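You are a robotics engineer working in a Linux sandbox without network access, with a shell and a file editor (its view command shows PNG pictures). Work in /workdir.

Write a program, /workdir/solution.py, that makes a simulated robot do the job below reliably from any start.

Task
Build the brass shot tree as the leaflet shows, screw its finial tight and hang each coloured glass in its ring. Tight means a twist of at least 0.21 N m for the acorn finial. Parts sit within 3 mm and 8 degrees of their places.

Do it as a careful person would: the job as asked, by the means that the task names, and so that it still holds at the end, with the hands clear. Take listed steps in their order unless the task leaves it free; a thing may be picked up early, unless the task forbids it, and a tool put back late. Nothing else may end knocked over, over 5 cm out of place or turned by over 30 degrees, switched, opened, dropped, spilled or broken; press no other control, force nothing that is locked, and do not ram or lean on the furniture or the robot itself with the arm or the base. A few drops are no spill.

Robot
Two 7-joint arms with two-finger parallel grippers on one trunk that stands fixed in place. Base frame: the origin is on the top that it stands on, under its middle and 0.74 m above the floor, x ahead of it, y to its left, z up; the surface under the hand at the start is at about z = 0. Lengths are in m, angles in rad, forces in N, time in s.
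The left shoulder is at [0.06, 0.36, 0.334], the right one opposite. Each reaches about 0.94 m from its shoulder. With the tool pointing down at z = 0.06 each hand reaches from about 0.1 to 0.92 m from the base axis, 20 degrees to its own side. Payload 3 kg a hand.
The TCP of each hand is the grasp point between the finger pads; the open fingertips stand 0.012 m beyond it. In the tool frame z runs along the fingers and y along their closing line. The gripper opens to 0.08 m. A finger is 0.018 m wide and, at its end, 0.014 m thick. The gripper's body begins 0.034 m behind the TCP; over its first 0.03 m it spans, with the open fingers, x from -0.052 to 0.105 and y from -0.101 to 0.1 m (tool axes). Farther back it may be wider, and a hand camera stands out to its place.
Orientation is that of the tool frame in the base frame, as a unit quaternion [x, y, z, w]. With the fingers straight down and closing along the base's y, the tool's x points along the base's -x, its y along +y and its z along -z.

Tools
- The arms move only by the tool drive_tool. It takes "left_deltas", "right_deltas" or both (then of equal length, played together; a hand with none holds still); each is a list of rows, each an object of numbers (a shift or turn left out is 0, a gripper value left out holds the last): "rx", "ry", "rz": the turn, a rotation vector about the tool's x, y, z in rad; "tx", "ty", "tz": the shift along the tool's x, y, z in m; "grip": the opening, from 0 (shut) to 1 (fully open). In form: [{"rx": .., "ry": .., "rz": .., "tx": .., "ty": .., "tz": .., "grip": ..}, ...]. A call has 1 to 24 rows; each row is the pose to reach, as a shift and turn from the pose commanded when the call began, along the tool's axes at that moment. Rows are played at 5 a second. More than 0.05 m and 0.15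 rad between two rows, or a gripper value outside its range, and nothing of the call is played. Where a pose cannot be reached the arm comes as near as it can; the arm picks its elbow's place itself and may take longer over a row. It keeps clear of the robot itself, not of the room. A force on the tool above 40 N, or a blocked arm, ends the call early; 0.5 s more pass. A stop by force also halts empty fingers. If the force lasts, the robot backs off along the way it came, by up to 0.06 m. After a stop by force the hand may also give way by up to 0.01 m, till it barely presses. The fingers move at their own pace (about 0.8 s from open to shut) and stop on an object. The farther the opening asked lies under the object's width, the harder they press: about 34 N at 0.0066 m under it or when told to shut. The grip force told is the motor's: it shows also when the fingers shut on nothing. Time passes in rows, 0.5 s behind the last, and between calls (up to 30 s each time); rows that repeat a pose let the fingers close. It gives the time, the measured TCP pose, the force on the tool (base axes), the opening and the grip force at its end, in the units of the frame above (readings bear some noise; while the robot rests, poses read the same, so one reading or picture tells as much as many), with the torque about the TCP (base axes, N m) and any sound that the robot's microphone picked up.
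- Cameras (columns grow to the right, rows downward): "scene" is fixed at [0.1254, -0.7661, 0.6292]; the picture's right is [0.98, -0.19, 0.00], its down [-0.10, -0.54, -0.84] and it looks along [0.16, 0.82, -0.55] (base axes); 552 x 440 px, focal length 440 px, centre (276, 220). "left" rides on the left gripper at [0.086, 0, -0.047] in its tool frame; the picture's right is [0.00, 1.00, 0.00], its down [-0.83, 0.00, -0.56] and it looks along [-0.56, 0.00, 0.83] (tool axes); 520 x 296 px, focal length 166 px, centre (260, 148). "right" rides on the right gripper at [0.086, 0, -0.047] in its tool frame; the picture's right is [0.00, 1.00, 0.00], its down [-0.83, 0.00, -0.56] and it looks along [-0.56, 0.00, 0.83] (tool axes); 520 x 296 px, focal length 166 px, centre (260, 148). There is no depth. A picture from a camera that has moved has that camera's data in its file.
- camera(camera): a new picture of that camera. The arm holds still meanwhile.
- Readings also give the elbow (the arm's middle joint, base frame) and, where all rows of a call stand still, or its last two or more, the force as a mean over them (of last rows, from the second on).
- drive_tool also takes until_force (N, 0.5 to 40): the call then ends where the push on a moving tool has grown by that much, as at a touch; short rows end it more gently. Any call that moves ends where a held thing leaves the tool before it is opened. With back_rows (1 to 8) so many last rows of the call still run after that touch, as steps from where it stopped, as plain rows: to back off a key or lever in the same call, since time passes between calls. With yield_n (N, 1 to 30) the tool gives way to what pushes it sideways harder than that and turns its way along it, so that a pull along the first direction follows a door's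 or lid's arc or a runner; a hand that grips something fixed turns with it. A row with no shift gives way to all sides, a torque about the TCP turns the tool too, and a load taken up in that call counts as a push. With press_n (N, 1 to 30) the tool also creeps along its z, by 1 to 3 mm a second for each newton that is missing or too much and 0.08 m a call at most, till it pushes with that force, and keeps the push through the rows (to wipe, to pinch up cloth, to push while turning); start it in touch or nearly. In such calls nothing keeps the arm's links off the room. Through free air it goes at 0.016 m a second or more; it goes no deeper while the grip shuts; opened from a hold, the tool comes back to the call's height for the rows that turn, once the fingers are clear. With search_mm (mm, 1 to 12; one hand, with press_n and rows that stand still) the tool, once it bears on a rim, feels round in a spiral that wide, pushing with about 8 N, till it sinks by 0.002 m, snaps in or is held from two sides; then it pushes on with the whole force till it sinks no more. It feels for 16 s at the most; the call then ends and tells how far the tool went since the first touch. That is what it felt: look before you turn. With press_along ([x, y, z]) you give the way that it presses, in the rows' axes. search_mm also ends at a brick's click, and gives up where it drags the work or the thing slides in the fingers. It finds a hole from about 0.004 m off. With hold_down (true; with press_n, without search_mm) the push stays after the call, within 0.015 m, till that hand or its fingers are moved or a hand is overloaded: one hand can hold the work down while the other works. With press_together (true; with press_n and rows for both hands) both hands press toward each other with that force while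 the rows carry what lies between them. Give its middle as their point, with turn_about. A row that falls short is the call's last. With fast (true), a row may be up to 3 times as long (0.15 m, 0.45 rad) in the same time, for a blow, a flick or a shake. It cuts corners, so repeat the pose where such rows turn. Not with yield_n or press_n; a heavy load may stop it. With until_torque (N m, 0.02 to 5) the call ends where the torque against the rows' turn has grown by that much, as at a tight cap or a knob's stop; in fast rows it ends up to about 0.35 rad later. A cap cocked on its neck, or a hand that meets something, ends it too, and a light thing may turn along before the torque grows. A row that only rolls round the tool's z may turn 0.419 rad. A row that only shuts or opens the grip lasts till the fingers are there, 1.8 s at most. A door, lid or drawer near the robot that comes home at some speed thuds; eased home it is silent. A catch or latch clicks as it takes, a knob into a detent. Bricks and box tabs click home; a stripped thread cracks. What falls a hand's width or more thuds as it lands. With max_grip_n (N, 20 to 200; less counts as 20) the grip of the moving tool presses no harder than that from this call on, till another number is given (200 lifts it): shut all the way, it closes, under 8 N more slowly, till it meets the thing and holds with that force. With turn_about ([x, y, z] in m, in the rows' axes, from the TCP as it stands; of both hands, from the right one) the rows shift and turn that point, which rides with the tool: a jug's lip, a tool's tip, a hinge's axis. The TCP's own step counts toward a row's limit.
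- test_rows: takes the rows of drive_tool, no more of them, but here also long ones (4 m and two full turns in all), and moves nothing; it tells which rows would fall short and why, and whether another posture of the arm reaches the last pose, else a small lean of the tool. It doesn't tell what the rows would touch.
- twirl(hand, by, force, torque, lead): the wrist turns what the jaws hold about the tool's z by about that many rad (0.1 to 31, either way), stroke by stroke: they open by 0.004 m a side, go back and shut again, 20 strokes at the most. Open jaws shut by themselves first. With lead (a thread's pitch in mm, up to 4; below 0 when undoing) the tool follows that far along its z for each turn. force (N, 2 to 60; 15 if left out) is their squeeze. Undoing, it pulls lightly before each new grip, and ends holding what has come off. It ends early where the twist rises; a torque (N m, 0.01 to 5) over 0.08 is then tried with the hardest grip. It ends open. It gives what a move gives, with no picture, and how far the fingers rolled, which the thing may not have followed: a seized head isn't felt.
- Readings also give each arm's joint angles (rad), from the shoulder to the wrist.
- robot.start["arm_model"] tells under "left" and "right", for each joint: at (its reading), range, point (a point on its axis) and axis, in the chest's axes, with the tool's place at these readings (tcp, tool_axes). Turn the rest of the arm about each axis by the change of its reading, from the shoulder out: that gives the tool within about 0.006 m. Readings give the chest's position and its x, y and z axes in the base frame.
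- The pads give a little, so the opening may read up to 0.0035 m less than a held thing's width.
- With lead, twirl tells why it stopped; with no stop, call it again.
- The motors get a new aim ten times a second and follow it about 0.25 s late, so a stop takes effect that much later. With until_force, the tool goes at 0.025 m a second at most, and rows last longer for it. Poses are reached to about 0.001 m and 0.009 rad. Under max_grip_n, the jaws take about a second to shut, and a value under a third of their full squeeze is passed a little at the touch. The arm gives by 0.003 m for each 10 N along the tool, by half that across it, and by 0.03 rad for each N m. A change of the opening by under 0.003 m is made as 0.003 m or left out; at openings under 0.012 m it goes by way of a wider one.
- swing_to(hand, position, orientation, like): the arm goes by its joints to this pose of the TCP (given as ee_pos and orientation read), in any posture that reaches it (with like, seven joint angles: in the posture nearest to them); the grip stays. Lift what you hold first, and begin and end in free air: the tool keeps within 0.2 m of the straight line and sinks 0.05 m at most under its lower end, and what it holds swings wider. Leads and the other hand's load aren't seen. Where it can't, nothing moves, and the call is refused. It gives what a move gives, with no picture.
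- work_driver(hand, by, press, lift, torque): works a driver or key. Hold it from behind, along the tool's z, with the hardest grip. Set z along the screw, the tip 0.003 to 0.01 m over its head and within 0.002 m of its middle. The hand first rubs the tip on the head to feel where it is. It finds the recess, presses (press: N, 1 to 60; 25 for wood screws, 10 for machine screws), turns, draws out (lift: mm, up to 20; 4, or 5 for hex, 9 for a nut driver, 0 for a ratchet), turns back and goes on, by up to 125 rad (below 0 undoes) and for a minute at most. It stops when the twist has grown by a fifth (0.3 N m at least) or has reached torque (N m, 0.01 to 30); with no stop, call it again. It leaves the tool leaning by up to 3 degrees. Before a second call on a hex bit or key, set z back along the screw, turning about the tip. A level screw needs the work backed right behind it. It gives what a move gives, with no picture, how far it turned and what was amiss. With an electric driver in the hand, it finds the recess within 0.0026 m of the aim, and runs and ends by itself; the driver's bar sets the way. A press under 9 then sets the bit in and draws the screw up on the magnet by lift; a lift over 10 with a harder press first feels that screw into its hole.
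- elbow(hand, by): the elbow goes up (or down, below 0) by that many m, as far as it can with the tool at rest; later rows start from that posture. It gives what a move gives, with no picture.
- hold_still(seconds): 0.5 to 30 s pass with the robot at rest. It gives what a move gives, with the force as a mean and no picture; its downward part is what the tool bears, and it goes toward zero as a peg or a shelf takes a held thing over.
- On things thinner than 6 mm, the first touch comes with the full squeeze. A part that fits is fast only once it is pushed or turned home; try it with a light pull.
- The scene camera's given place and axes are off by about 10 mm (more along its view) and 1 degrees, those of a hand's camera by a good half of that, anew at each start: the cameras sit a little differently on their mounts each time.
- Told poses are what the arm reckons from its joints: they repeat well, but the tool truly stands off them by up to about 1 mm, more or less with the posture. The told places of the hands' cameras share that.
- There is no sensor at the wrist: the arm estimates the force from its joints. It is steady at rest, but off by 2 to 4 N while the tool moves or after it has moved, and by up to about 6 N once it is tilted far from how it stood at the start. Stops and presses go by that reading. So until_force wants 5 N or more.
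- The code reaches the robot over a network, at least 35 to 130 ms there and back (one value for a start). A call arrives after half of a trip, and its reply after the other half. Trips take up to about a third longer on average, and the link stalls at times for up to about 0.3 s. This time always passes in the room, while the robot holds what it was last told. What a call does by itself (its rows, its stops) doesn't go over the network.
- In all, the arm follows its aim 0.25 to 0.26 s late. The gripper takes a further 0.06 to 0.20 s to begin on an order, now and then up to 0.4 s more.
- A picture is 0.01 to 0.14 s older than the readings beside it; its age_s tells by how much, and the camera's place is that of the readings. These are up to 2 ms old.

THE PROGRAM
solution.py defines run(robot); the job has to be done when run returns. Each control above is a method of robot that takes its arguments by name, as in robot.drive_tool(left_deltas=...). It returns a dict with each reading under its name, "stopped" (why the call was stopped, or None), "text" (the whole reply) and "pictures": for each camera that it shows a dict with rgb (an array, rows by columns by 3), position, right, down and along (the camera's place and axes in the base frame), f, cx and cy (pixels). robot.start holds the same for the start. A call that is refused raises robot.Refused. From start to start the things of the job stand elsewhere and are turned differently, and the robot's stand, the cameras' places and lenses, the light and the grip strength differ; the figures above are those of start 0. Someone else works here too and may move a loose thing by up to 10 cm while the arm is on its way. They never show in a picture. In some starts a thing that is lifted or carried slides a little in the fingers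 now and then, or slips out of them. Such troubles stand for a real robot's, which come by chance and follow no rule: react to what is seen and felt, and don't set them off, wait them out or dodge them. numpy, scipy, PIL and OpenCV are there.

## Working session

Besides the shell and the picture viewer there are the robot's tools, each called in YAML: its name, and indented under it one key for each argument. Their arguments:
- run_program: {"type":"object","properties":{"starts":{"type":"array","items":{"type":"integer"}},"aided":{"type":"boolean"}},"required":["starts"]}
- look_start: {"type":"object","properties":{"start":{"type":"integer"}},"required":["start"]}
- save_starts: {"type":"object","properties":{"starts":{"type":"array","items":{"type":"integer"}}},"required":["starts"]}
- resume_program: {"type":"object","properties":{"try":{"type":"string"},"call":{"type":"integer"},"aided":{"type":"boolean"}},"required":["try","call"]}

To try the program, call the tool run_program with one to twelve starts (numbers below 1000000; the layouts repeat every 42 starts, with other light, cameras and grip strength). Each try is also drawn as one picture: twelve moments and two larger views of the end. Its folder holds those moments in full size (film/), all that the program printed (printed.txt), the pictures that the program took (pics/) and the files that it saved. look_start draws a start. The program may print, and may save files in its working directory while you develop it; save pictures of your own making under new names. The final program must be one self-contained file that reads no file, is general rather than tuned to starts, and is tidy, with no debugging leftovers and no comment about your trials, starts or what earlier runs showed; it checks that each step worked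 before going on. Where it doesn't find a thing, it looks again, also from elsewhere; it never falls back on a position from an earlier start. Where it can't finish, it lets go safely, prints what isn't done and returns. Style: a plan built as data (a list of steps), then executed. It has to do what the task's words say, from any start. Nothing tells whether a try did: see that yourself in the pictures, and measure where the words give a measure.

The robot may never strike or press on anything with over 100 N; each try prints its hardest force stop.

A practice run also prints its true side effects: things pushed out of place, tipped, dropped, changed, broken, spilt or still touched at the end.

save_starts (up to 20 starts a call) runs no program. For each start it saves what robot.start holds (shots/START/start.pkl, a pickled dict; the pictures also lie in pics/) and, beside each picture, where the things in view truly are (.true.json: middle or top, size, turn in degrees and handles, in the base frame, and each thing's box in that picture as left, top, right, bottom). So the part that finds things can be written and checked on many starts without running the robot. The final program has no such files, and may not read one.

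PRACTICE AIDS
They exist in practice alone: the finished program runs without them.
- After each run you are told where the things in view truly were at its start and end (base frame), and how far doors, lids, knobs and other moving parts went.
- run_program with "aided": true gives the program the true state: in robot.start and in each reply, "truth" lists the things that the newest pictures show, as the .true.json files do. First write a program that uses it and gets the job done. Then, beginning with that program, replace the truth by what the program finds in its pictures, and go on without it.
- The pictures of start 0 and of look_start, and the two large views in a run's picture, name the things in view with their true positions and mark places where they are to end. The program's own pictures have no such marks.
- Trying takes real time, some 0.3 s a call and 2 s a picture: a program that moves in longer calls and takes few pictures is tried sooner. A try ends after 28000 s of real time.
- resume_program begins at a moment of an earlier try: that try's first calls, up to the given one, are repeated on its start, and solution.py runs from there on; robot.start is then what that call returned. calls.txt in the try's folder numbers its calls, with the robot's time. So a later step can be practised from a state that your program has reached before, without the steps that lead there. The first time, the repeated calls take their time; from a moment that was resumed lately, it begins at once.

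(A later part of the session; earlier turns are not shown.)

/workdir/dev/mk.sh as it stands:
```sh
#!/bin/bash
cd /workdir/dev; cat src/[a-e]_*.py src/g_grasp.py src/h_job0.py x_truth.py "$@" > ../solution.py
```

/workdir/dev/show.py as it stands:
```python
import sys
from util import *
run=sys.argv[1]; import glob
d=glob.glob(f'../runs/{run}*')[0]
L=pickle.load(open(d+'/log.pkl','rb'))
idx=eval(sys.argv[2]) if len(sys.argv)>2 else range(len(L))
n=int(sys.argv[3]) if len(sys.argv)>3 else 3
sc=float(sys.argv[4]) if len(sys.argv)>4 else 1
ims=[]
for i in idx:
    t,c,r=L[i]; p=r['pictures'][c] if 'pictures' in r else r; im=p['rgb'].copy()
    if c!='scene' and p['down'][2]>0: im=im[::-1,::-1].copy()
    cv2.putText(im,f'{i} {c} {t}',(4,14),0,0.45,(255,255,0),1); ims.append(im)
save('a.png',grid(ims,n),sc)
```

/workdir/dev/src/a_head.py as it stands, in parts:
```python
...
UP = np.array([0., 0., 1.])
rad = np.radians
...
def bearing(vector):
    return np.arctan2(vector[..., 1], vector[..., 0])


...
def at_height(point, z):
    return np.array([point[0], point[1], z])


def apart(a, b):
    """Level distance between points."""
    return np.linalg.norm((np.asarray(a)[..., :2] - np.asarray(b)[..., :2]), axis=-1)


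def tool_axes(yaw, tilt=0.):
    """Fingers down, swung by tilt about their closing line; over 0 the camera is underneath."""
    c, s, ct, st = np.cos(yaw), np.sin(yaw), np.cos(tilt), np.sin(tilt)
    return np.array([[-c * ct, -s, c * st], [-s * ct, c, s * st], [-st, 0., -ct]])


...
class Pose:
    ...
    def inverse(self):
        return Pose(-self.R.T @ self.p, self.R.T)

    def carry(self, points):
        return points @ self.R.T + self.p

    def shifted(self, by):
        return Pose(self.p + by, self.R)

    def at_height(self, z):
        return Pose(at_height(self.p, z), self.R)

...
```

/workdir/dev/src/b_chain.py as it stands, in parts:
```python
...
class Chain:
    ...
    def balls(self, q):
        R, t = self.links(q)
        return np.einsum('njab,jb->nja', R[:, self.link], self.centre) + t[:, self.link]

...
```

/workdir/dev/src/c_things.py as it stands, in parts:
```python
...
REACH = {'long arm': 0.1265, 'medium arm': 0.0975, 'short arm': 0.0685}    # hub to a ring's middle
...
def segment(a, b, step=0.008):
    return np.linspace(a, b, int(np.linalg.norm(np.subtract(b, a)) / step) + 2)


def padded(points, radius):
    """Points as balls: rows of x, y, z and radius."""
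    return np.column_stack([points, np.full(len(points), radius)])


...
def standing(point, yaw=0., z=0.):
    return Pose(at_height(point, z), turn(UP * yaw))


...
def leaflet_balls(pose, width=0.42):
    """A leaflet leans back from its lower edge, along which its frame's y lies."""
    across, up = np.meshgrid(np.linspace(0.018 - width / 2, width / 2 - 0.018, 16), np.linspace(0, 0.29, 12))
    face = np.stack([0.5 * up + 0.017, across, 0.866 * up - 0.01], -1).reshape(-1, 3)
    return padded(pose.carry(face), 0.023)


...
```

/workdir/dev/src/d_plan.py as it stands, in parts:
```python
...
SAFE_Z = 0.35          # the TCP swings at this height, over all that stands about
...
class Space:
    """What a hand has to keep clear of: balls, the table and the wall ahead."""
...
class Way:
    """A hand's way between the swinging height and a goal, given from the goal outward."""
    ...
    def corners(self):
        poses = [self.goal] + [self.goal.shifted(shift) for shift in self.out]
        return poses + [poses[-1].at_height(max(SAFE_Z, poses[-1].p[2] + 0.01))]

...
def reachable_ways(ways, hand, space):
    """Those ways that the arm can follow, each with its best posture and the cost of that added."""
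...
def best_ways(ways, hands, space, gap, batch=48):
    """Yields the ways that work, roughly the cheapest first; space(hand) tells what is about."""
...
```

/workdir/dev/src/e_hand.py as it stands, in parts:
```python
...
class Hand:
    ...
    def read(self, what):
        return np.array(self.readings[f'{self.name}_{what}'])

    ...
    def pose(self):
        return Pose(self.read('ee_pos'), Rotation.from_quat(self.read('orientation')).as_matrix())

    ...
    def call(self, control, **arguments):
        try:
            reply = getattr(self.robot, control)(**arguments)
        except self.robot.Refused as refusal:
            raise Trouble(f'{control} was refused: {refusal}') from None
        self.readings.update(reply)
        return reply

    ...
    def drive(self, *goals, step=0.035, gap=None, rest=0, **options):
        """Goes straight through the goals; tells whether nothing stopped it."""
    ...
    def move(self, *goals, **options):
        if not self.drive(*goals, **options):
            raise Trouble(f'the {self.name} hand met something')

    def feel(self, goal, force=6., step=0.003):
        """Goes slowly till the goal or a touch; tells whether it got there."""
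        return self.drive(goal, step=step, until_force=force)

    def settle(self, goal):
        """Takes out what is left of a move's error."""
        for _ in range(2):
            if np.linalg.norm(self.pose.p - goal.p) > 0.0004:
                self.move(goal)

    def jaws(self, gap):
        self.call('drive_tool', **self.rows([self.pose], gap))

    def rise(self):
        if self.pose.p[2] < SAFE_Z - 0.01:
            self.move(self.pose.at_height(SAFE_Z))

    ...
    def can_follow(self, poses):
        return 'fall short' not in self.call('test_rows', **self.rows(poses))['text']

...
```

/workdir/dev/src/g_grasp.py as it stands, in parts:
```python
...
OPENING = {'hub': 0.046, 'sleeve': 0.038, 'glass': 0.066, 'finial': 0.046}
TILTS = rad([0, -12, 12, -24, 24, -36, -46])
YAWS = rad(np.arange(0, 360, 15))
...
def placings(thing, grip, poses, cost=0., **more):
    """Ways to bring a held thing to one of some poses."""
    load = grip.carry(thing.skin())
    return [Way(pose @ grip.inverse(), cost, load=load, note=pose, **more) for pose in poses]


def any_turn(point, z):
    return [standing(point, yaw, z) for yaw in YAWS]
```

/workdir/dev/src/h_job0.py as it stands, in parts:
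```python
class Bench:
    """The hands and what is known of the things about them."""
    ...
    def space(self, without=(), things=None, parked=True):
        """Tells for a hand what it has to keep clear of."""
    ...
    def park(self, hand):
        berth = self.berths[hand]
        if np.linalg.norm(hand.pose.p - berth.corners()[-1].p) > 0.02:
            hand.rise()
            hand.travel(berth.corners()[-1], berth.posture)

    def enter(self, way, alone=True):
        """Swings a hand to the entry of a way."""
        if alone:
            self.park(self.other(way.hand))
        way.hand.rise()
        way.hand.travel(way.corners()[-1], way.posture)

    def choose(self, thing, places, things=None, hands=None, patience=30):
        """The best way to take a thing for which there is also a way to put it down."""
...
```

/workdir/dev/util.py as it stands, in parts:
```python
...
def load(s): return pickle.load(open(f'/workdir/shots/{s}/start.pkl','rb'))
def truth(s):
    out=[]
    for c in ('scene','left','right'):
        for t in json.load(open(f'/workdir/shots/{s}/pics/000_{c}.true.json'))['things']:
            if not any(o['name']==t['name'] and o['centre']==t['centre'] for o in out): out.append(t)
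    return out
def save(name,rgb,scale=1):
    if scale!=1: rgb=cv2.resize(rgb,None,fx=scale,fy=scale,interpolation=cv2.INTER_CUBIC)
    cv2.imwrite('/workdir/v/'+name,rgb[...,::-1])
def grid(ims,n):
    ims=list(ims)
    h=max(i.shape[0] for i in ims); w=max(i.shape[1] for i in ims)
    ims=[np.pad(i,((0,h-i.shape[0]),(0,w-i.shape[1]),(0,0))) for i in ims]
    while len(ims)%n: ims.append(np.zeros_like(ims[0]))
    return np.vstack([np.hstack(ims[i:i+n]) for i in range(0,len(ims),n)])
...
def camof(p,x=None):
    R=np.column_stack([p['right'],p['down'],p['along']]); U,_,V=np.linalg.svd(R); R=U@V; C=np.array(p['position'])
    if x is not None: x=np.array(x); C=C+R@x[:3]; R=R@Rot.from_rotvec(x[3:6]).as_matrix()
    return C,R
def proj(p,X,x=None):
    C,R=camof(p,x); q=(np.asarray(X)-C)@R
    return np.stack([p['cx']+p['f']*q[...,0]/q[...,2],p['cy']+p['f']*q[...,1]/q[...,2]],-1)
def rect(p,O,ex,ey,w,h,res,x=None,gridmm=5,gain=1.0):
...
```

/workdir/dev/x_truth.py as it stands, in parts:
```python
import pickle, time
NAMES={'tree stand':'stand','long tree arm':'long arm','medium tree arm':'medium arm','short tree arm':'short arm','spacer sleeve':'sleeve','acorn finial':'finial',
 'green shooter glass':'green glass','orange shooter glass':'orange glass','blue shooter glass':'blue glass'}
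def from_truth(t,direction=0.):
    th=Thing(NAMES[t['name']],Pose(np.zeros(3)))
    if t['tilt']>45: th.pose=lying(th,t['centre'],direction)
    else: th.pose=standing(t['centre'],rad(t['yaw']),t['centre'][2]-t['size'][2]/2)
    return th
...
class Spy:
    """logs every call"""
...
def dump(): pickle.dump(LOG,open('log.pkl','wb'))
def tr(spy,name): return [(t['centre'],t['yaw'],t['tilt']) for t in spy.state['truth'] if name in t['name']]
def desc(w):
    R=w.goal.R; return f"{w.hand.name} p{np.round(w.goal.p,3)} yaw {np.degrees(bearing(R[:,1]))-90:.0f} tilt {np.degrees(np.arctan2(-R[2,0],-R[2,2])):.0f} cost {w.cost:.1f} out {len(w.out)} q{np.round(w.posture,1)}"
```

```bash
cd /workdir/runs/016_start3; grep -v '^    \[' printed.txt | head -76 | sed "s/t the robot's body/B/; s/s at the shoulder)/J/; s/every row is in reach/ok/; s/^P //" | paste - - - 
```

```text
180 70 z 0.03 y 0 x 0.065 B hand -0.004 arm 0.039	180 70 z 0.03 y 0.05 x 0.067 B hand -0.000 arm 0.039	180 70 z 0.03 y -0.07 x 0.056 B hand -0.001 arm 0.039
180 70 z 0.085 y 0 x 0.042 B hand -0.017 arm 0.080	180 70 z 0.085 y 0.05 x 0.045 B hand -0.017 arm 0.087	180 70 z 0.085 y -0.07 x 0.003 B hand -0.017 arm 0.058
180 70 z 0.15 y 0 x 0.005 B hand -0.019 arm 0.092	180 70 z 0.15 y 0.05 x 0.015 B hand -0.003 arm 0.102	180 70 z 0.15 y -0.07 x -0.024 B hand -0.005 arm 0.086
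180 70 z 0.3 y 0 x -0.027 B hand -0.016 arm 0.114	180 70 z 0.3 y 0.05 x -0.019 B hand -0.002 arm 0.116	180 70 0.3 -0.07 ok
90 0 z 0.03 y 0 x 0.135 B hand -0.022 arm 0.065	90 0 z 0.03 y 0.05 x 0.108 B hand -0.026 arm 0.020	90 0 z 0.03 y -0.07 x 0.043 B hand -0.021 arm 0.006
90 0 z 0.085 y 0 x 0.113 B hand -0.010 arm 0.031	90 0 z 0.085 y 0.05 x 0.020 B hand -0.024 arm -0.017	90 0 z 0.085 y -0.07 x 0.013 B hand -0.007 arm 0.013
90 0 z 0.15 y 0 x 0.099 B hand -0.009 arm -0.004	90 0 z 0.15 y 0.05 x 0.042 B hand -0.021 arm -0.042	90 0 z 0.15 y -0.07 x -0.001 B hand -0.007 arm 0.014
90 0 z 0.3 y 0 x 0.066 B hand -0.007 arm -0.007	90 0 z 0.3 y 0.05 x -0.028 B hand -0.024 arm -0.042	90 0 z 0.3 y -0.07 x -0.034 B hand -0.007 arm 0.015
0 0 z 0.03 y 0 x 0.138 B hand -0.017 arm 0.064	0 0 z 0.03 y 0.05 x 0.066 B hand -0.017 arm 0.005	0 0 z 0.03 y -0.07 x 0.057 B hand -0.024 arm 0.002
0 0 z 0.085 y 0 x 0.117 B hand -0.006 arm 0.034	0 0 z 0.085 y 0.05 x 0.039 B hand -0.017 arm -0.014	0 0 z 0.085 y -0.07 x 0.032 B hand -0.024 arm 0.024
0 0 z 0.15 y 0 x 0.103 B hand -0.005 arm -0.004	0 0 z 0.15 y 0.05 x 0.047 B hand 0.008 arm -0.042	0 0 z 0.15 y -0.07 x 0.017 B hand -0.024 arm 0.025
0 0 z 0.3 y 0 x 0.068 B hand -0.004 arm -0.007	0 0 z 0.3 y 0.05 x -0.014 B hand -0.010 arm -0.051	0 0 z 0.3 y -0.07 x -0.016 B hand -0.024 arm 0.027
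45 0 z 0.03 y 0 x 0.086 B hand -0.024 arm 0.034	45 0 z 0.03 y 0.05 x 0.111 B hand -0.020 arm 0.005	45 0 z 0.03 y -0.07 x 0.113 B hand -0.026 arm 0.028
45 0 z 0.085 y 0 x 0.060 B hand -0.024 arm 0.019	45 0 z 0.085 y 0.05 x 0.092 B hand -0.006 arm -0.007	45 0 z 0.085 y -0.07 x 0.091 B hand -0.011 arm 0.024
45 0 z 0.15 y 0 x 0.033 B hand -0.024 arm -0.002	45 0 z 0.15 y 0.05 x 0.075 B hand -0.008 arm -0.028	45 0 z 0.15 y -0.07 x 0.076 B hand -0.010 arm 0.024
45 0 z 0.3 y 0 x -0.000 B hand -0.024 arm -0.006	45 0 z 0.3 y 0.05 x 0.038 B hand -0.009 arm -0.038	45 0 z 0.3 y -0.07 x 0.043 B hand -0.009 arm 0.054
135 0 z 0.03 y 0 x 0.085 B hand -0.017 arm 0.033	135 0 z 0.03 y 0.05 x 0.113 B hand -0.029 arm 0.020	135 0 z 0.03 y -0.07 x 0.050 B hand -0.017 arm 0.009
135 0 z 0.085 y 0 x 0.059 B hand -0.017 arm 0.021	135 0 z 0.085 y 0.05 x 0.092 B hand -0.016 arm 0.000	135 0 z 0.085 y -0.07 x -0.014 B hand -0.013 arm 0.001
135 0 z 0.15 y 0 x 0.032 B hand -0.019 arm -0.007	135 0 z 0.15 y 0.05 x 0.078 B hand -0.016 arm -0.028	135 0 z 0.15 y -0.07 x -0.029 B hand -0.014 arm 0.001
135 0 z 0.3 y 0 x -0.000 B hand -0.015 arm -0.012	135 0 z 0.3 y 0.05 x 0.047 B hand -0.011 arm -0.038	135 0 0.3 -0.07 ok
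-45 0 z 0.03 y 0 x 0.108 B hand -0.017 arm -0.003	-45 0 z 0.03 y 0.05 x 0.141 B hand -0.017 arm -0.007	-45 0 z 0.03 y -0.07 x 0.115 B hand -0.019 arm 0.040
-45 0 z 0.085 y 0 x 0.096 B hand -0.016 arm 0.021	-45 0 z 0.085 y 0.05 x 0.129 B hand 0.009 arm 0.005	-45 0 z 0.085 y -0.07 x 0.093 B hand -0.009 arm 0.024
-45 0 z 0.15 y 0 x 0.082 B hand 0.020 arm -0.011	-45 0 z 0.15 y 0.05 x 0.113 B hand 0.017 arm -0.005	-45 0 z 0.15 y -0.07 x 0.078 B hand -0.010 arm 0.024
-45 0 z 0.3 y 0 x 0.048 B hand 0.020 arm -0.015	-45 0 z 0.3 y 0.05 x 0.082 B hand 0.022 arm -0.011	-45 0 z 0.3 y -0.07 x 0.045 B hand -0.007 arm 0.042
90 30 z 0.03 y 0 x 0.132 B hand -0.023 arm 0.067	90 30 z 0.03 y 0.05 x 0.136 B hand -0.023 arm 0.052	90 30 0.03 -0.07 ok
90 30 z 0.085 y 0 x 0.110 B hand -0.013 arm 0.056		
```

```bash
cd /workdir/dev; sed -i 's/TILTS = rad(\[0, -12, 12, -24, 24, -36, -46\])/TILTS = rad([0, -12, 12, -24, 24, -36, 36, -48, -62])/' src/g_grasp.py
cat > x3.py <<'EOF'

SURVEY = {'right': [(0.42, -0.44, 0, -25), (0.52, -0.17, 30, -34), (0.38, 0.08, 70, -20), (0.22, -0.1, 130, -15)],
          'left': [(0.42, 0.46, 0, -25), (0.52, 0.2, -30, -34), (0.33, -0.2, -70, -20), (0.22, 0.14, -130, -15)]}
CAM=np.array([0.086,0,-0.047])
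def survey(b,spy):
    T={}
    def shot(h,tag):
        spy.tag=tag; h.call('camera',camera=h.name)
        for t in spy.state['truth']: T[(t['name'],tuple(t['centre']))]=t
    for h in b.hands: h.rise()
    for h in b.hands[::-1]:
        for x,y,yaw,tilt in SURVEY[h.name]:
            w=reachable_ways([Way(Pose(np.array([x,y,SAFE_Z-0.01]),tool_axes(rad(yaw),rad(tilt))))],h,Space(b.trunk,0.8))
            if not w: print('no',x,y); continue
            b.enter(w[0]); shot(h,'survey')
        S=from_truth([t for t in T.values() if t['name']=='tree stand'][0]); top=S.pose.p
        sp=lambda h: Space(np.concatenate([b.trunk,S.balls(),leaflet_balls(standing([min([t['centre'][0] for t in T.values() if 'tree leaflet' in t['name']]+[0.66])-0.0965,0]),1.0)]),0.8)
        a0=bearing(top-h.chain.shoulder)
        for d,tag in ((-80,'top'),(0,'post'),(80,'top')):
            ways=[]
            for e in range(-40,41,20):
                R=tool_axes(a0+rad(d+e),rad(-8 if tag=='top' else 0))
                ways.append(Way(Pose(at_height(top,0.283)-R@CAM if tag=='top' else at_height(top,0.245),R),abs(e)/20))
            w=next(best_ways(ways,[h],sp,0.08),None)
            if not w: print('no',d); continue
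            b.enter(w); h.move(w.goal); shot(h,tag)
    pickle.dump(list(T.values()),open('truth.pkl','wb'))
    return list(T.values())
def run(robot):
    spy=Spy(robot); spy.quiet=True
    try: b=Bench(spy); survey(b,spy); b.park(b.hands[0]); print('calls',spy.n,spy.state['clock'])
    finally: dump()
EOF
./mk.sh x3.py
```

```text
(no output)
```

run_program:
  starts: [0,7,11,34]
  aided: true

```text
start 0: the program ran to its end; ended at 62 s after 44 calls; force stops 0; side effects: none; picture: runs/017_start0/film.png
truly, at the start (base frame, m): tree stand middle [0.285, 0.044, 0.108], turned -88.0 degrees; long tree arm middle [0.319, 0.171, 0.009], turned 4.0 degrees; spacer sleeve middle [0.227, -0.261, 0.023], turned -113.0 degrees; green shooter glass middle [0.371, -0.264, 0.029], turned 120.0 degrees; green shooter glass middle [0.419, -0.045, 0.029], turned 44.0 degrees; medium tree arm middle [0.342, 0.261, 0.009], turned -4.0 degrees; spacer sleeve middle [0.131, -0.1, 0.023], turned 7.0 degrees; orange shooter glass middle [0.194, -0.185, 0.029], turned 144.0 degrees; orange shooter glass middle [0.294, -0.09, 0.029], turned 90.0 degrees; short tree arm middle [0.318, 0.366, 0.009], turned -11.0 degrees; blue shooter glass middle [0.367, -0.181, 0.029], turned 99.0 degrees; blue shooter glass middle [0.444, 0.042, 0.029], turned -43.0 degrees; acorn finial middle [0.291, -0.274, 0.012], turned -30.0 degrees; shot tree leaflet middle [0.618, -0.205, 0.133], turned -90.0 degrees; red dasher bottle middle [0.415, -0.375, 0.05], turned -90.0 degrees; small rye bottle middle [0.44, -0.465, 0.07], turned -90.0 degrees
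truly, at the end (base frame, m): tree stand middle [0.285, 0.044, 0.108], turned -88.0 degrees; long tree arm middle [0.319, 0.171, 0.009], turned 4.0 degrees; spacer sleeve middle [0.227, -0.261, 0.023], turned -113.0 degrees; green shooter glass middle [0.371, -0.264, 0.029], turned 120.0 degrees; green shooter glass middle [0.419, -0.045, 0.029], turned 44.0 degrees; medium tree arm middle [0.342, 0.261, 0.009], turned -4.0 degrees; spacer sleeve middle [0.131, -0.1, 0.023], turned 7.0 degrees; orange shooter glass middle [0.194, -0.185, 0.029], turned 144.0 degrees; orange shooter glass middle [0.294, -0.09, 0.029], turned 90.0 degrees; short tree arm middle [0.318, 0.366, 0.009], turned -11.0 degrees; blue shooter glass middle [0.367, -0.181, 0.029], turned 99.0 degrees; blue shooter glass middle [0.444, 0.042, 0.029], turned -43.0 degrees; acorn finial middle [0.291, -0.274, 0.012], turned -30.0 degrees; absinthe glass middle [0.37, 0.695, 0.053], turned -90.0 degrees; copper stirring spoon middle [0.187, -0.727, 0.021], turned -90.0 degrees; absinthe glass middle [0.37, 0.595, 0.053], turned -90.0 degrees
calls 44 61.5

start 7: the program ran to its end; ended at 64 s after 45 calls; force stops 0; side effects: none; picture: runs/017_start7/film.png
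truly, at the start (base frame, m): tree stand middle [0.287, -0.028, 0.108], turned -92.0 degrees; long tree arm middle [0.332, 0.09, 0.009], turned 180.0 degrees; spacer sleeve middle [0.032, -0.088, 0.023], turned 75.0 degrees; green shooter glass middle [0.458, -0.026, 0.029], turned 93.0 degrees; green shooter glass middle [0.276, -0.257, 0.029], turned -168.0 degrees; medium tree arm middle [0.287, 0.231, 0.009], turned -10.0 degrees; spacer sleeve middle [0.334, -0.166, 0.023], turned 43.0 degrees; orange shooter glass middle [0.363, -0.343, 0.029], turned -172.0 degrees; orange shooter glass middle [0.415, -0.223, 0.029], turned -14.0 degrees; short tree arm middle [0.262, 0.364, 0.009], turned -156.0 degrees; blue shooter glass middle [0.201, -0.223, 0.029], turned -73.0 degrees; blue shooter glass middle [0.46, -0.121, 0.029], turned -132.0 degrees; acorn finial middle [0.142, -0.097, 0.012], turned 151.0 degrees; shot tree leaflet middle [0.619, -0.147, 0.133], turned -90.0 degrees; red dasher bottle middle [0.415, -0.425, 0.05], turned -90.0 degrees; mist pump middle [0.31, -0.435, 0.057], turned -90.0 degrees
truly, at the end (base frame, m): tree stand middle [0.287, -0.028, 0.108], turned -92.0 degrees; long tree arm middle [0.332, 0.09, 0.009], turned 180.0 degrees; spacer sleeve middle [0.032, -0.088, 0.023], turned 75.0 degrees; green shooter glass middle [0.458, -0.026, 0.029], turned 93.0 degrees; green shooter glass middle [0.276, -0.257, 0.029], turned -168.0 degrees; medium tree arm middle [0.287, 0.231, 0.009], turned -10.0 degrees; spacer sleeve middle [0.334, -0.166, 0.023], turned 43.0 degrees; orange shooter glass middle [0.363, -0.343, 0.029], turned -172.0 degrees; orange shooter glass middle [0.415, -0.223, 0.029], turned -14.0 degrees; short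 tree arm middle [0.262, 0.364, 0.009], turned -156.0 degrees; blue shooter glass middle [0.201, -0.223, 0.029], turned -73.0 degrees; blue shooter glass middle [0.46, -0.121, 0.029], turned -132.0 degrees; acorn finial middle [0.142, -0.097, 0.012], turned 151.0 degrees; copper stirring spoon middle [0.187, -0.777, 0.021], turned -90.0 degrees; bar board middle [0.33, -0.78, 0.022], turned -90.0 degrees; spoon holder middle [0.187, -0.77, 0.013], turned -90.0 degrees
calls 45 64.1

start 11: the program ran to its end; ended at 65 s after 45 calls; force stops 0; side effects: none; picture: runs/017_start11/film.png
truly, at the start (base frame, m): tree stand middle [0.365, 0.036, 0.108], turned 176.0 degrees; long tree arm middle [0.324, 0.165, 0.009], turned 0.0 degrees; spacer sleeve middle [0.053, 0.088, 0.023], turned 39.0 degrees; green shooter glass middle [0.412, -0.277, 0.029], turned -79.0 degrees; green shooter glass middle [0.365, -0.094, 0.029], turned -69.0 degrees; medium tree arm middle [0.203, 0.253, 0.009], turned 6.0 degrees; spacer sleeve middle [0.482, -0.008, 0.023], turned 133.0 degrees; orange shooter glass middle [0.108, 0.018, 0.029], turned 7.0 degrees; orange shooter glass middle [0.356, -0.18, 0.029], turned 122.0 degrees; short tree arm middle [0.303, 0.387, 0.009], turned 26.0 degrees; blue shooter glass middle [0.23, -0.107, 0.029], turned -15.0 degrees; blue shooter glass middle [0.219, -0.204, 0.029], turned -160.0 degrees; acorn finial middle [0.29, -0.132, 0.012], turned 142.0 degrees; shot tree leaflet middle [0.624, -0.11, 0.133], turned -90.0 degrees; red dasher bottle middle [0.415, -0.375, 0.05], turned -90.0 degrees; small rye bottle middle [0.44, -0.465, 0.07], turned -90.0 degrees
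truly, at the end (base frame, m): tree stand middle [0.365, 0.036, 0.108], turned 176.0 degrees; long tree arm middle [0.324, 0.165, 0.009], turned 0.0 degrees; spacer sleeve middle [0.053, 0.088, 0.023], turned 39.0 degrees; green shooter glass middle [0.412, -0.277, 0.029], turned -79.0 degrees; green shooter glass middle [0.365, -0.094, 0.029], turned -69.0 degrees; medium tree arm middle [0.203, 0.253, 0.009], turned 6.0 degrees; spacer sleeve middle [0.482, -0.008, 0.023], turned 133.0 degrees; orange shooter glass middle [0.108, 0.018, 0.029], turned 7.0 degrees; orange shooter glass middle [0.356, -0.18, 0.029], turned 122.0 degrees; short tree arm middle [0.303, 0.387, 0.009], turned 26.0 degrees; blue shooter glass middle [0.23, -0.107, 0.029], turned -15.0 degrees; blue shooter glass middle [0.219, -0.204, 0.029], turned -160.0 degrees; acorn finial middle [0.29, -0.132, 0.012], turned 142.0 degrees; absinthe glass middle [0.37, 0.695, 0.053], turned -90.0 degrees; copper stirring spoon middle [0.187, -0.727, 0.021], turned -90.0 degrees; absinthe glass middle [0.37, 0.595, 0.053], turned -90.0 degrees
calls 45 65.3

start 34: the program ran to its end; ended at 64 s after 45 calls; force stops 0; side effects: none; picture: runs/017_start34/film.png
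truly, at the start (base frame, m): tree stand middle [0.314, 0.228, 0.108], turned -99.0 degrees; long tree arm middle [0.366, 0.375, 0.009], turned -5.0 degrees; spacer sleeve middle [0.199, 0.305, 0.023], turned 170.0 degrees; green shooter glass middle [0.455, -0.035, 0.029], turned 105.0 degrees; green shooter glass middle [0.257, -0.072, 0.029], turned 85.0 degrees; medium tree arm middle [0.381, 0.463, 0.009], turned 1.0 degrees; spacer sleeve middle [0.174, 0.097, 0.023], turned -81.0 degrees; orange shooter glass middle [0.484, 0.108, 0.029], turned 144.0 degrees; orange shooter glass middle [0.35, -0.088, 0.029], turned -51.0 degrees; short tree arm middle [0.252, 0.559, 0.009], turned -164.0 degrees; blue shooter glass middle [0.315, 0.008, 0.029], turned -134.0 degrees; blue shooter glass middle [0.046, 0.15, 0.029], turned -105.0 degrees; acorn finial middle [0.486, 0.265, 0.012], turned 175.0 degrees; shot tree leaflet middle [0.649, 0.065, 0.133], turned -95.0 degrees; absinthe glass middle [0.42, 0.795, 0.053], turned -90.0 degrees; pewter saucer middle [0.31, 0.795, 0.007], turned -90.0 degrees
truly, at the end (base frame, m): tree stand middle [0.314, 0.228, 0.108], turned -99.0 degrees; long tree arm middle [0.366, 0.375, 0.009], turned -5.0 degrees; spacer sleeve middle [0.199, 0.305, 0.023], turned 170.0 degrees; green shooter glass middle [0.455, -0.035, 0.029], turned 105.0 degrees; green shooter glass middle [0.257, -0.072, 0.029], turned 85.0 degrees; medium tree arm middle [0.381, 0.463, 0.009], turned 1.0 degrees; spacer sleeve middle [0.174, 0.097, 0.023], turned -81.0 degrees; orange shooter glass middle [0.484, 0.108, 0.029], turned 144.0 degrees; orange shooter glass middle [0.35, -0.088, 0.029], turned -51.0 degrees; short tree arm middle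 [0.252, 0.559, 0.009], turned -164.0 degrees; blue shooter glass middle [0.315, 0.008, 0.029], turned -134.0 degrees; blue shooter glass middle [0.046, 0.15, 0.029], turned -105.0 degrees; acorn finial middle [0.486, 0.265, 0.012], turned 175.0 degrees; absinthe glass middle [0.42, 0.795, 0.053], turned -90.0 degrees; pewter saucer middle [0.31, 0.795, 0.007], turned -90.0 degrees; absinthe glass middle [0.42, 0.895, 0.053], turned -90.0 degrees
calls 45 63.8
```

```bash
cd /workdir/dev; python3 show.py 017_start7 "[0,1,2,3,4,5,7,8,9,10,11,12]" 3
```

```text
(no output)
```

View /workdir/v/a.png

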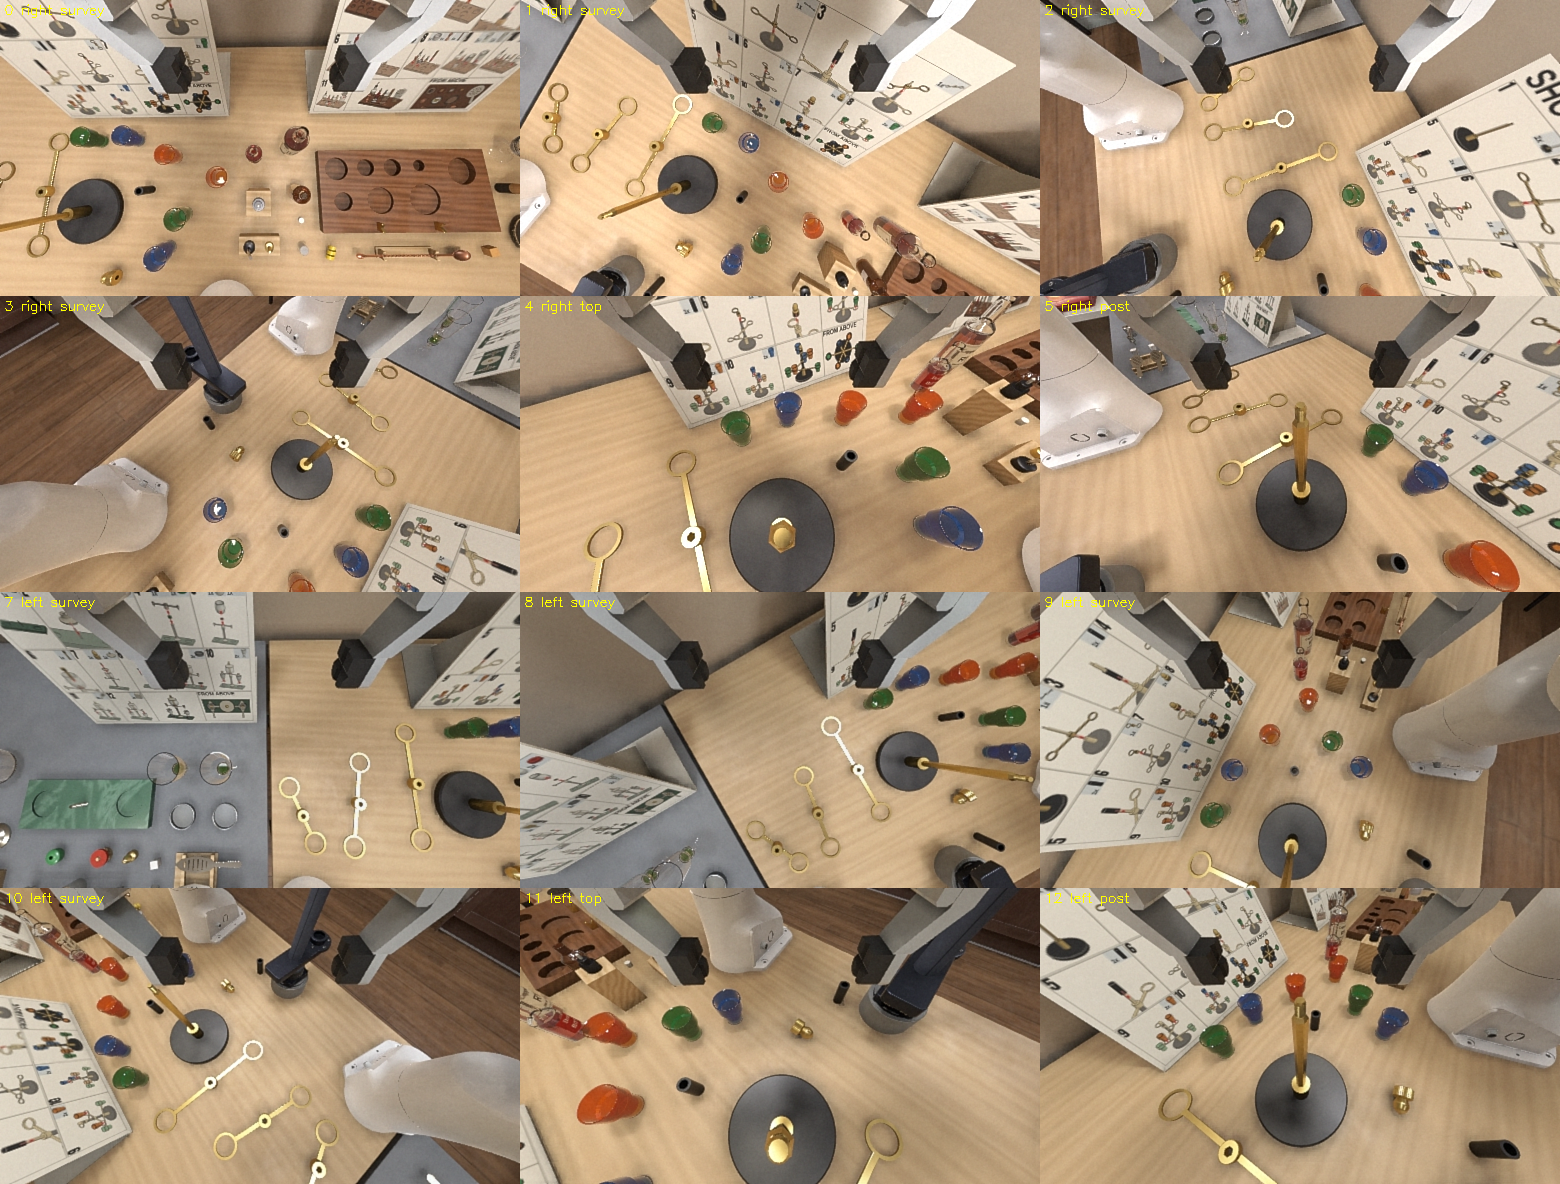

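```bash
cd /workdir/dev; python3 - <<'EOF'
from util import *
rows=[]
for s in (0,7,11,34):
    L=pickle.load(open(f'../runs/017_start{s}/log.pkl','rb')); T=pickle.load(open(f'../runs/017_start{s}/truth.pkl','rb'))
    f=[t for t in T if 'finial' in t['name']][0]; print(f); ims=[]
    for t,c,r in L:
        p=r['pictures'][c]; u=proj(p,f['centre']); C,R=camof(p)
        if 0<u[0]<520 and 0<u[1]<296 and (f['centre']-C)@R[:,2]>0: ims.append((np.linalg.norm(f['centre']-C),rect(p,f['centre'],[1,0,0],[0,1,0],(-.04,.04),(-.04,.04),0.0004,gridmm=0)))
    ims=[i for d,i in sorted(ims,key=lambda a:a[0])][:7]; rows.append(grid(ims+[ims[0]*0]*(7-len(ims)),7))
save('a.png',np.vstack(rows))
EOF
```

```text
{'name': 'acorn finial', 'centre': [0.291, -0.274, 0.012], 'size': [0.028, 0.028, 0.042], 'yaw': -30.0, 'tilt': 103, 'foot_top_z': [-0.006, 0.03]}
{'name': 'acorn finial', 'centre': [0.142, -0.097, 0.012], 'size': [0.028, 0.028, 0.042], 'yaw': 151.0, 'tilt': 101, 'foot_top_z': [-0.009, 0.033]}
{'name': 'acorn finial', 'centre': [0.29, -0.132, 0.012], 'size': [0.028, 0.028, 0.042], 'yaw': 142.0, 'tilt': 101, 'foot_top_z': [-0.009, 0.033]}
{'name': 'acorn finial', 'centre': [0.486, 0.265, 0.012], 'size': [0.028, 0.028, 0.042], 'yaw': 175.0, 'tilt': 101, 'foot_top_z': [-0.009, 0.033]}
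```

View /workdir/v/a.png

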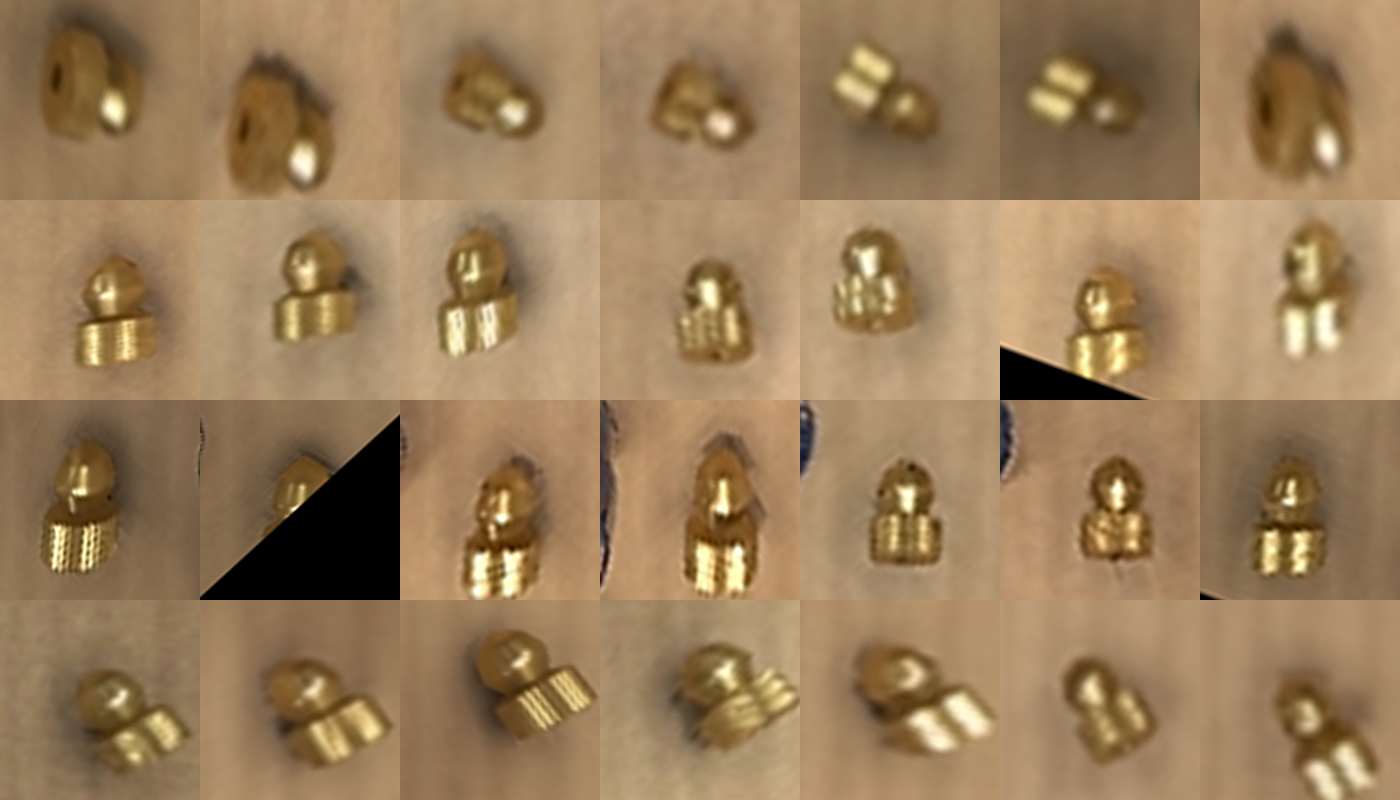

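```bash
cd /workdir/dev; cat > x4.py <<'EOF'

def world(b,T,direction):
    b.things=[from_truth(t,rad(direction)) for t in T if t['name'] in NAMES]; C=[]
    for t in T:
        if 'leaflet' in t['name']: C.append(leaflet_balls(standing([t['centre'][0]-0.0965,t['centre'][1]],rad(t['yaw']+90)))); b.wall=t['centre'][0]+0.11
        elif t['name'] not in NAMES and max(t['size'][:2])<0.1:
            r=max(t['size'][:2])/2; C.append(padded(segment(at_height(t['centre'],0),at_height(t['centre'],max(0,t['foot_top_z'][1]-r/2)),0.02),r))
    b.clutter=np.concatenate(C); get=lambda k:[t for t in b.things if t.kind==k]
    return get,get('stand')[0]
def shot(spy,h,tag,name=None):
    spy.tag=tag; h.call('camera',camera=h.name)
    if name: print('      ',tag,tr(spy,name))
def pick(b,spy,thing,places):
    name=thing.kind.split()[0]
    for attempt in range(3):
        t=time.time(); c,way,put=b.choose(thing,places); print('choose',thing.kind,round(time.time()-t,2),'s\n  ',desc(way),'\n  ',desc(put))
        h=way.hand; h.jaws(OPENING[thing.shape]); b.enter(way); h.can_follow(way.corners()[-2::-1]); shot(spy,h,'entry '+thing.kind)
        h.move(*way.corners()[-2:0:-1],way.goal.shifted(0.06*UP)); shot(spy,h,'hover '+thing.kind)
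        h.feel(way.goal,step=0.005); h.settle(way.goal); shot(spy,h,'at '+thing.kind)
        t=min([t for t in spy.state['truth'] if NAMES.get(t['name'])==thing.kind],key=lambda t:apart(t['centre'],thing.middle))
        if apart(t['centre'],thing.middle)>0.004: print('MOVED',t); thing.pose=from_truth(t,bearing(thing.pose.R[:,2])).pose; h.rise(); continue
        grip=h.pose.inverse()@thing.pose
        h.jaws(0); shot(spy,h,'held '+thing.kind); h.move(*way.corners()[1:]); shot(spy,h,'lifted '+thing.kind,name); print('       expect',h.pose.carry(grip.carry(UP*thing.height/2)))
        return h,grip
def thread(b,spy,S,thing,seat,angle):
    name=thing.kind.split()[0]
    onpost=[t for t in b.things if apart(t.pose.p,S.pose.p)<0.01 and t.kind not in REACH]
    def places(h,grip):
        z=max(seat+0.001,0.188+grip.inverse().p[2]*-1)
        poses=any_turn(S.pose.p,z) if angle is None else [standing(S.pose.p,S.yaw+rad(angle+k),z) for k in (0,180)]
        ways=[replace(w,load=None) for w in placings(thing,grip,poses)]
        return next(best_ways(ways,[h],b.space([thing]+onpost),OPENING[thing.shape]),None)
    h,grip=pick(b,spy,thing,places)
    put=places(h,grip); b.enter(put); top=put.goal.shifted((0.228-put.note.p[2])*UP)
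    h.move(top); h.settle(top); shot(spy,h,'above '+thing.kind,name)
    ok=h.feel(put.goal); shot(spy,h,'on '+thing.kind); h.jaws(OPENING[thing.shape]); h.rise(); shot(spy,h,'after '+thing.kind,name)
    thing.pose=put.note.at_height(seat); thing.placed=True
def main(spy):
    b=Bench(spy); get,S=world(b,pickle.load(open('/workdir/runs/017_start0/truth.pkl','rb')),-35)
    for thing,seat,a in ((get('long arm')[0],0.058,120),(get('sleeve')[0],0.076,None),(get('medium arm')[0],0.122,180),(get('sleeve')[1],0.14,None),(get('short arm')[0],0.186,240)):
        thread(b,spy,S,thing,seat,a)
    print('MARK',spy.n); pickle.dump([(t.kind,t.pose.p,t.pose.R,t.placed) for t in b.things],open('things.pkl','wb'))
def run(robot):
    spy=Spy(robot,pickle.load(open('/workdir/shots/0/start.pkl','rb'))); spy.quiet=True
    try: main(spy)
    finally: dump()
EOF
./mk.sh x4.py
```

```text
(no output)
```

resume_program:
  try: "017_start0"
  call: 44
  aided: true

```text
start 0: the program crashed; ended at 78 s after 13 calls; force stops 0; side effects: none; picture: runs/018_start0/film.png
truly, at the start (base frame, m): tree stand middle [0.285, 0.044, 0.108], turned -88.0 degrees; long tree arm middle [0.319, 0.171, 0.009], turned 4.0 degrees; spacer sleeve middle [0.227, -0.261, 0.023], turned -113.0 degrees; green shooter glass middle [0.371, -0.264, 0.029], turned 120.0 degrees; green shooter glass middle [0.419, -0.045, 0.029], turned 44.0 degrees; medium tree arm middle [0.342, 0.261, 0.009], turned -4.0 degrees; spacer sleeve middle [0.131, -0.1, 0.023], turned 7.0 degrees; orange shooter glass middle [0.194, -0.185, 0.029], turned 144.0 degrees; orange shooter glass middle [0.294, -0.09, 0.029], turned 90.0 degrees; short tree arm middle [0.318, 0.366, 0.009], turned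 -11.0 degrees; blue shooter glass middle [0.367, -0.181, 0.029], turned 99.0 degrees; blue shooter glass middle [0.444, 0.042, 0.029], turned -43.0 degrees; acorn finial middle [0.291, -0.274, 0.012], turned -30.0 degrees; shot tree leaflet middle [0.618, -0.205, 0.133], turned -90.0 degrees; red dasher bottle middle [0.415, -0.375, 0.05], turned -90.0 degrees; small rye bottle middle [0.44, -0.465, 0.07], turned -90.0 degrees
truly, at the end (base frame, m): tree stand middle [0.285, 0.044, 0.108], turned -88.0 degrees; long tree arm middle [0.318, 0.169, 0.009], turned 5.0 degrees; spacer sleeve middle [0.227, -0.261, 0.023], turned -113.0 degrees; green shooter glass middle [0.371, -0.264, 0.029], turned 120.0 degrees; green shooter glass middle [0.419, -0.045, 0.029], turned 44.0 degrees; medium tree arm middle [0.342, 0.261, 0.009], turned -4.0 degrees; orange shooter glass middle [0.194, -0.185, 0.029], turned 144.0 degrees; orange shooter glass middle [0.294, -0.09, 0.029], turned 90.0 degrees; short tree arm middle [0.318, 0.366, 0.009], turned -11.0 degrees; blue shooter glass middle [0.367, -0.181, 0.029], turned 99.0 degrees; blue shooter glass middle [0.444, 0.042, 0.029], turned -43.0 degrees; acorn finial middle [0.291, -0.274, 0.012], turned -30.0 degrees; absinthe glass middle [0.37, 0.695, 0.053], turned -90.0 degrees; absinthe glass middle [0.37, 0.595, 0.053], turned -90.0 degrees; pewter saucer middle [0.26, 0.695, 0.007], turned -90.0 degrees; slotted spoon middle [0.162, 0.627, 0.016], turned -90.0 degrees
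choose long arm 0.75 s
   right p[0.319 0.171 0.017] yaw 34 tilt -12 cost 1.9 out 0 q[ 1.1  0.2 -0.   1.7  0.1  1.4  0.5] 
   right p[0.285 0.044 0.188] yaw 62 tilt -12 cost 0.6 out 0 q[ 0.7 -0.2  0.3  2.2  0.   1.3 -0.1]
    [13] drive right [0.318, 0.17, 0.1378] F[-0.1, -1.2, -0.3] g0.0 t78.1 stopped in row 4 (right hand): the held thing left the tool; the commanded pose is now the measured one
Traceback (most recent call last):
  File "solution.py", line 717, in run
    try: main(spy)
         ~~~~^^^^^
  File "solution.py", line 713, in main
    thread(b,spy,S,thing,seat,a)
    ~~~~~~^^^^^^^^^^^^^^^^^^^^^^
  File "solution.py", line 705, in thread
    h,grip=pick(b,spy,thing,places)
           ~~~~^^^^^^^^^^^^^^^^^^^^
  File "solution.py", line 695, in pick
    h.jaws(0); shot(spy,h,'held '+thing.kind); h.move(*way.corners()[1:]); shot(spy,h,'lifted '+thing.kind,name); print('       expect',h.pose.carry(grip.carry(UP*thing.height/2)))
                                               ~~~~~~^^^^^^^^^^^^^^^^^^^^
  File "solution.py", line 489, in move
    raise Trouble(f'the {self.name} hand met something')
<run_path>.Trouble: the right hand met something
```

```bash
cd /workdir/dev; python3 show.py 018 "[1,2,3]" 3; python3 -c "
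import pickle
L=pickle.load(open('../runs/018_start0/log.pkl','rb'))
for t,c,r in L: print(t,r['right_ee_pos'],r['right_finger_gap'],r['right_finger_force'],r['clock'],[(x['centre'],x['yaw']) for x in r['truth'] if 'long' in x['name']])"
```

```text
entry long arm [0.3188, 0.1715, 0.3501] 0.046 0.1 67.4 [([0.319, 0.171, 0.009], 4.0)]
hover long arm [0.3194, 0.1713, 0.0762] 0.046 0.0 69.9 [([0.319, 0.171, 0.009], 4.0)]
at long arm [0.3188, 0.1704, 0.0158] 0.046 0.1 74.8 [([0.319, 0.171, 0.009], 4.0)]
held long arm [0.319, 0.1711, 0.0163] 0.0278 34.1 76.5 [([0.319, 0.171, 0.009], 4.0)]
```

View /workdir/v/a.png

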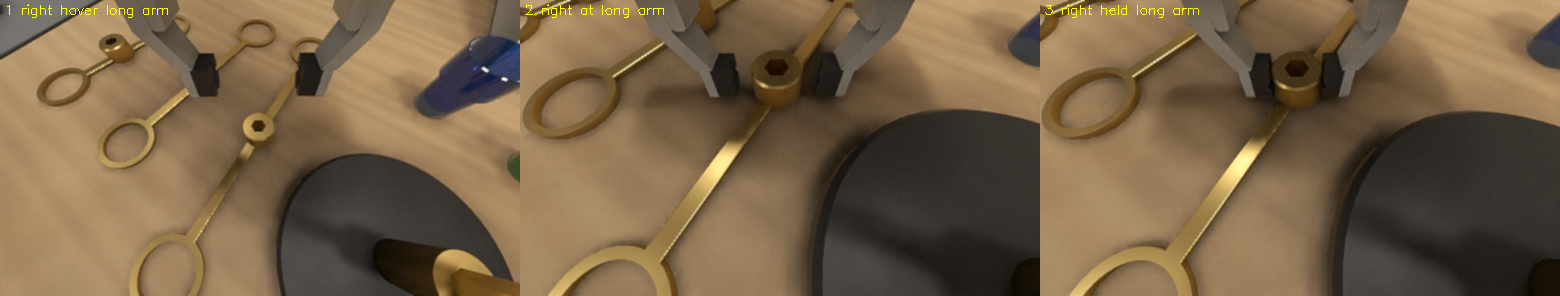

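```bash
cd /workdir/dev; python3 - <<'EOF'
s=open('x4.py').read()
s=s.replace("h.move(*way.corners()[1:]); shot(spy,h,'lifted '+thing.kind,name);","""ok=h.drive(*way.corners()[1:]); shot(spy,h,'lifted '+thing.kind,name)
        if not ok:
            t=min([t for t in spy.state['truth'] if NAMES.get(t['name'])==thing.kind],key=lambda t:apart(t['centre'],thing.middle)); thing.pose=from_truth(t,bearing(thing.pose.R[:,2])).pose; h.rise(); continue
       """)
open('x4.py','w').write(s)
EOF
./mk.sh x4.py
```

```text
(no output)
```

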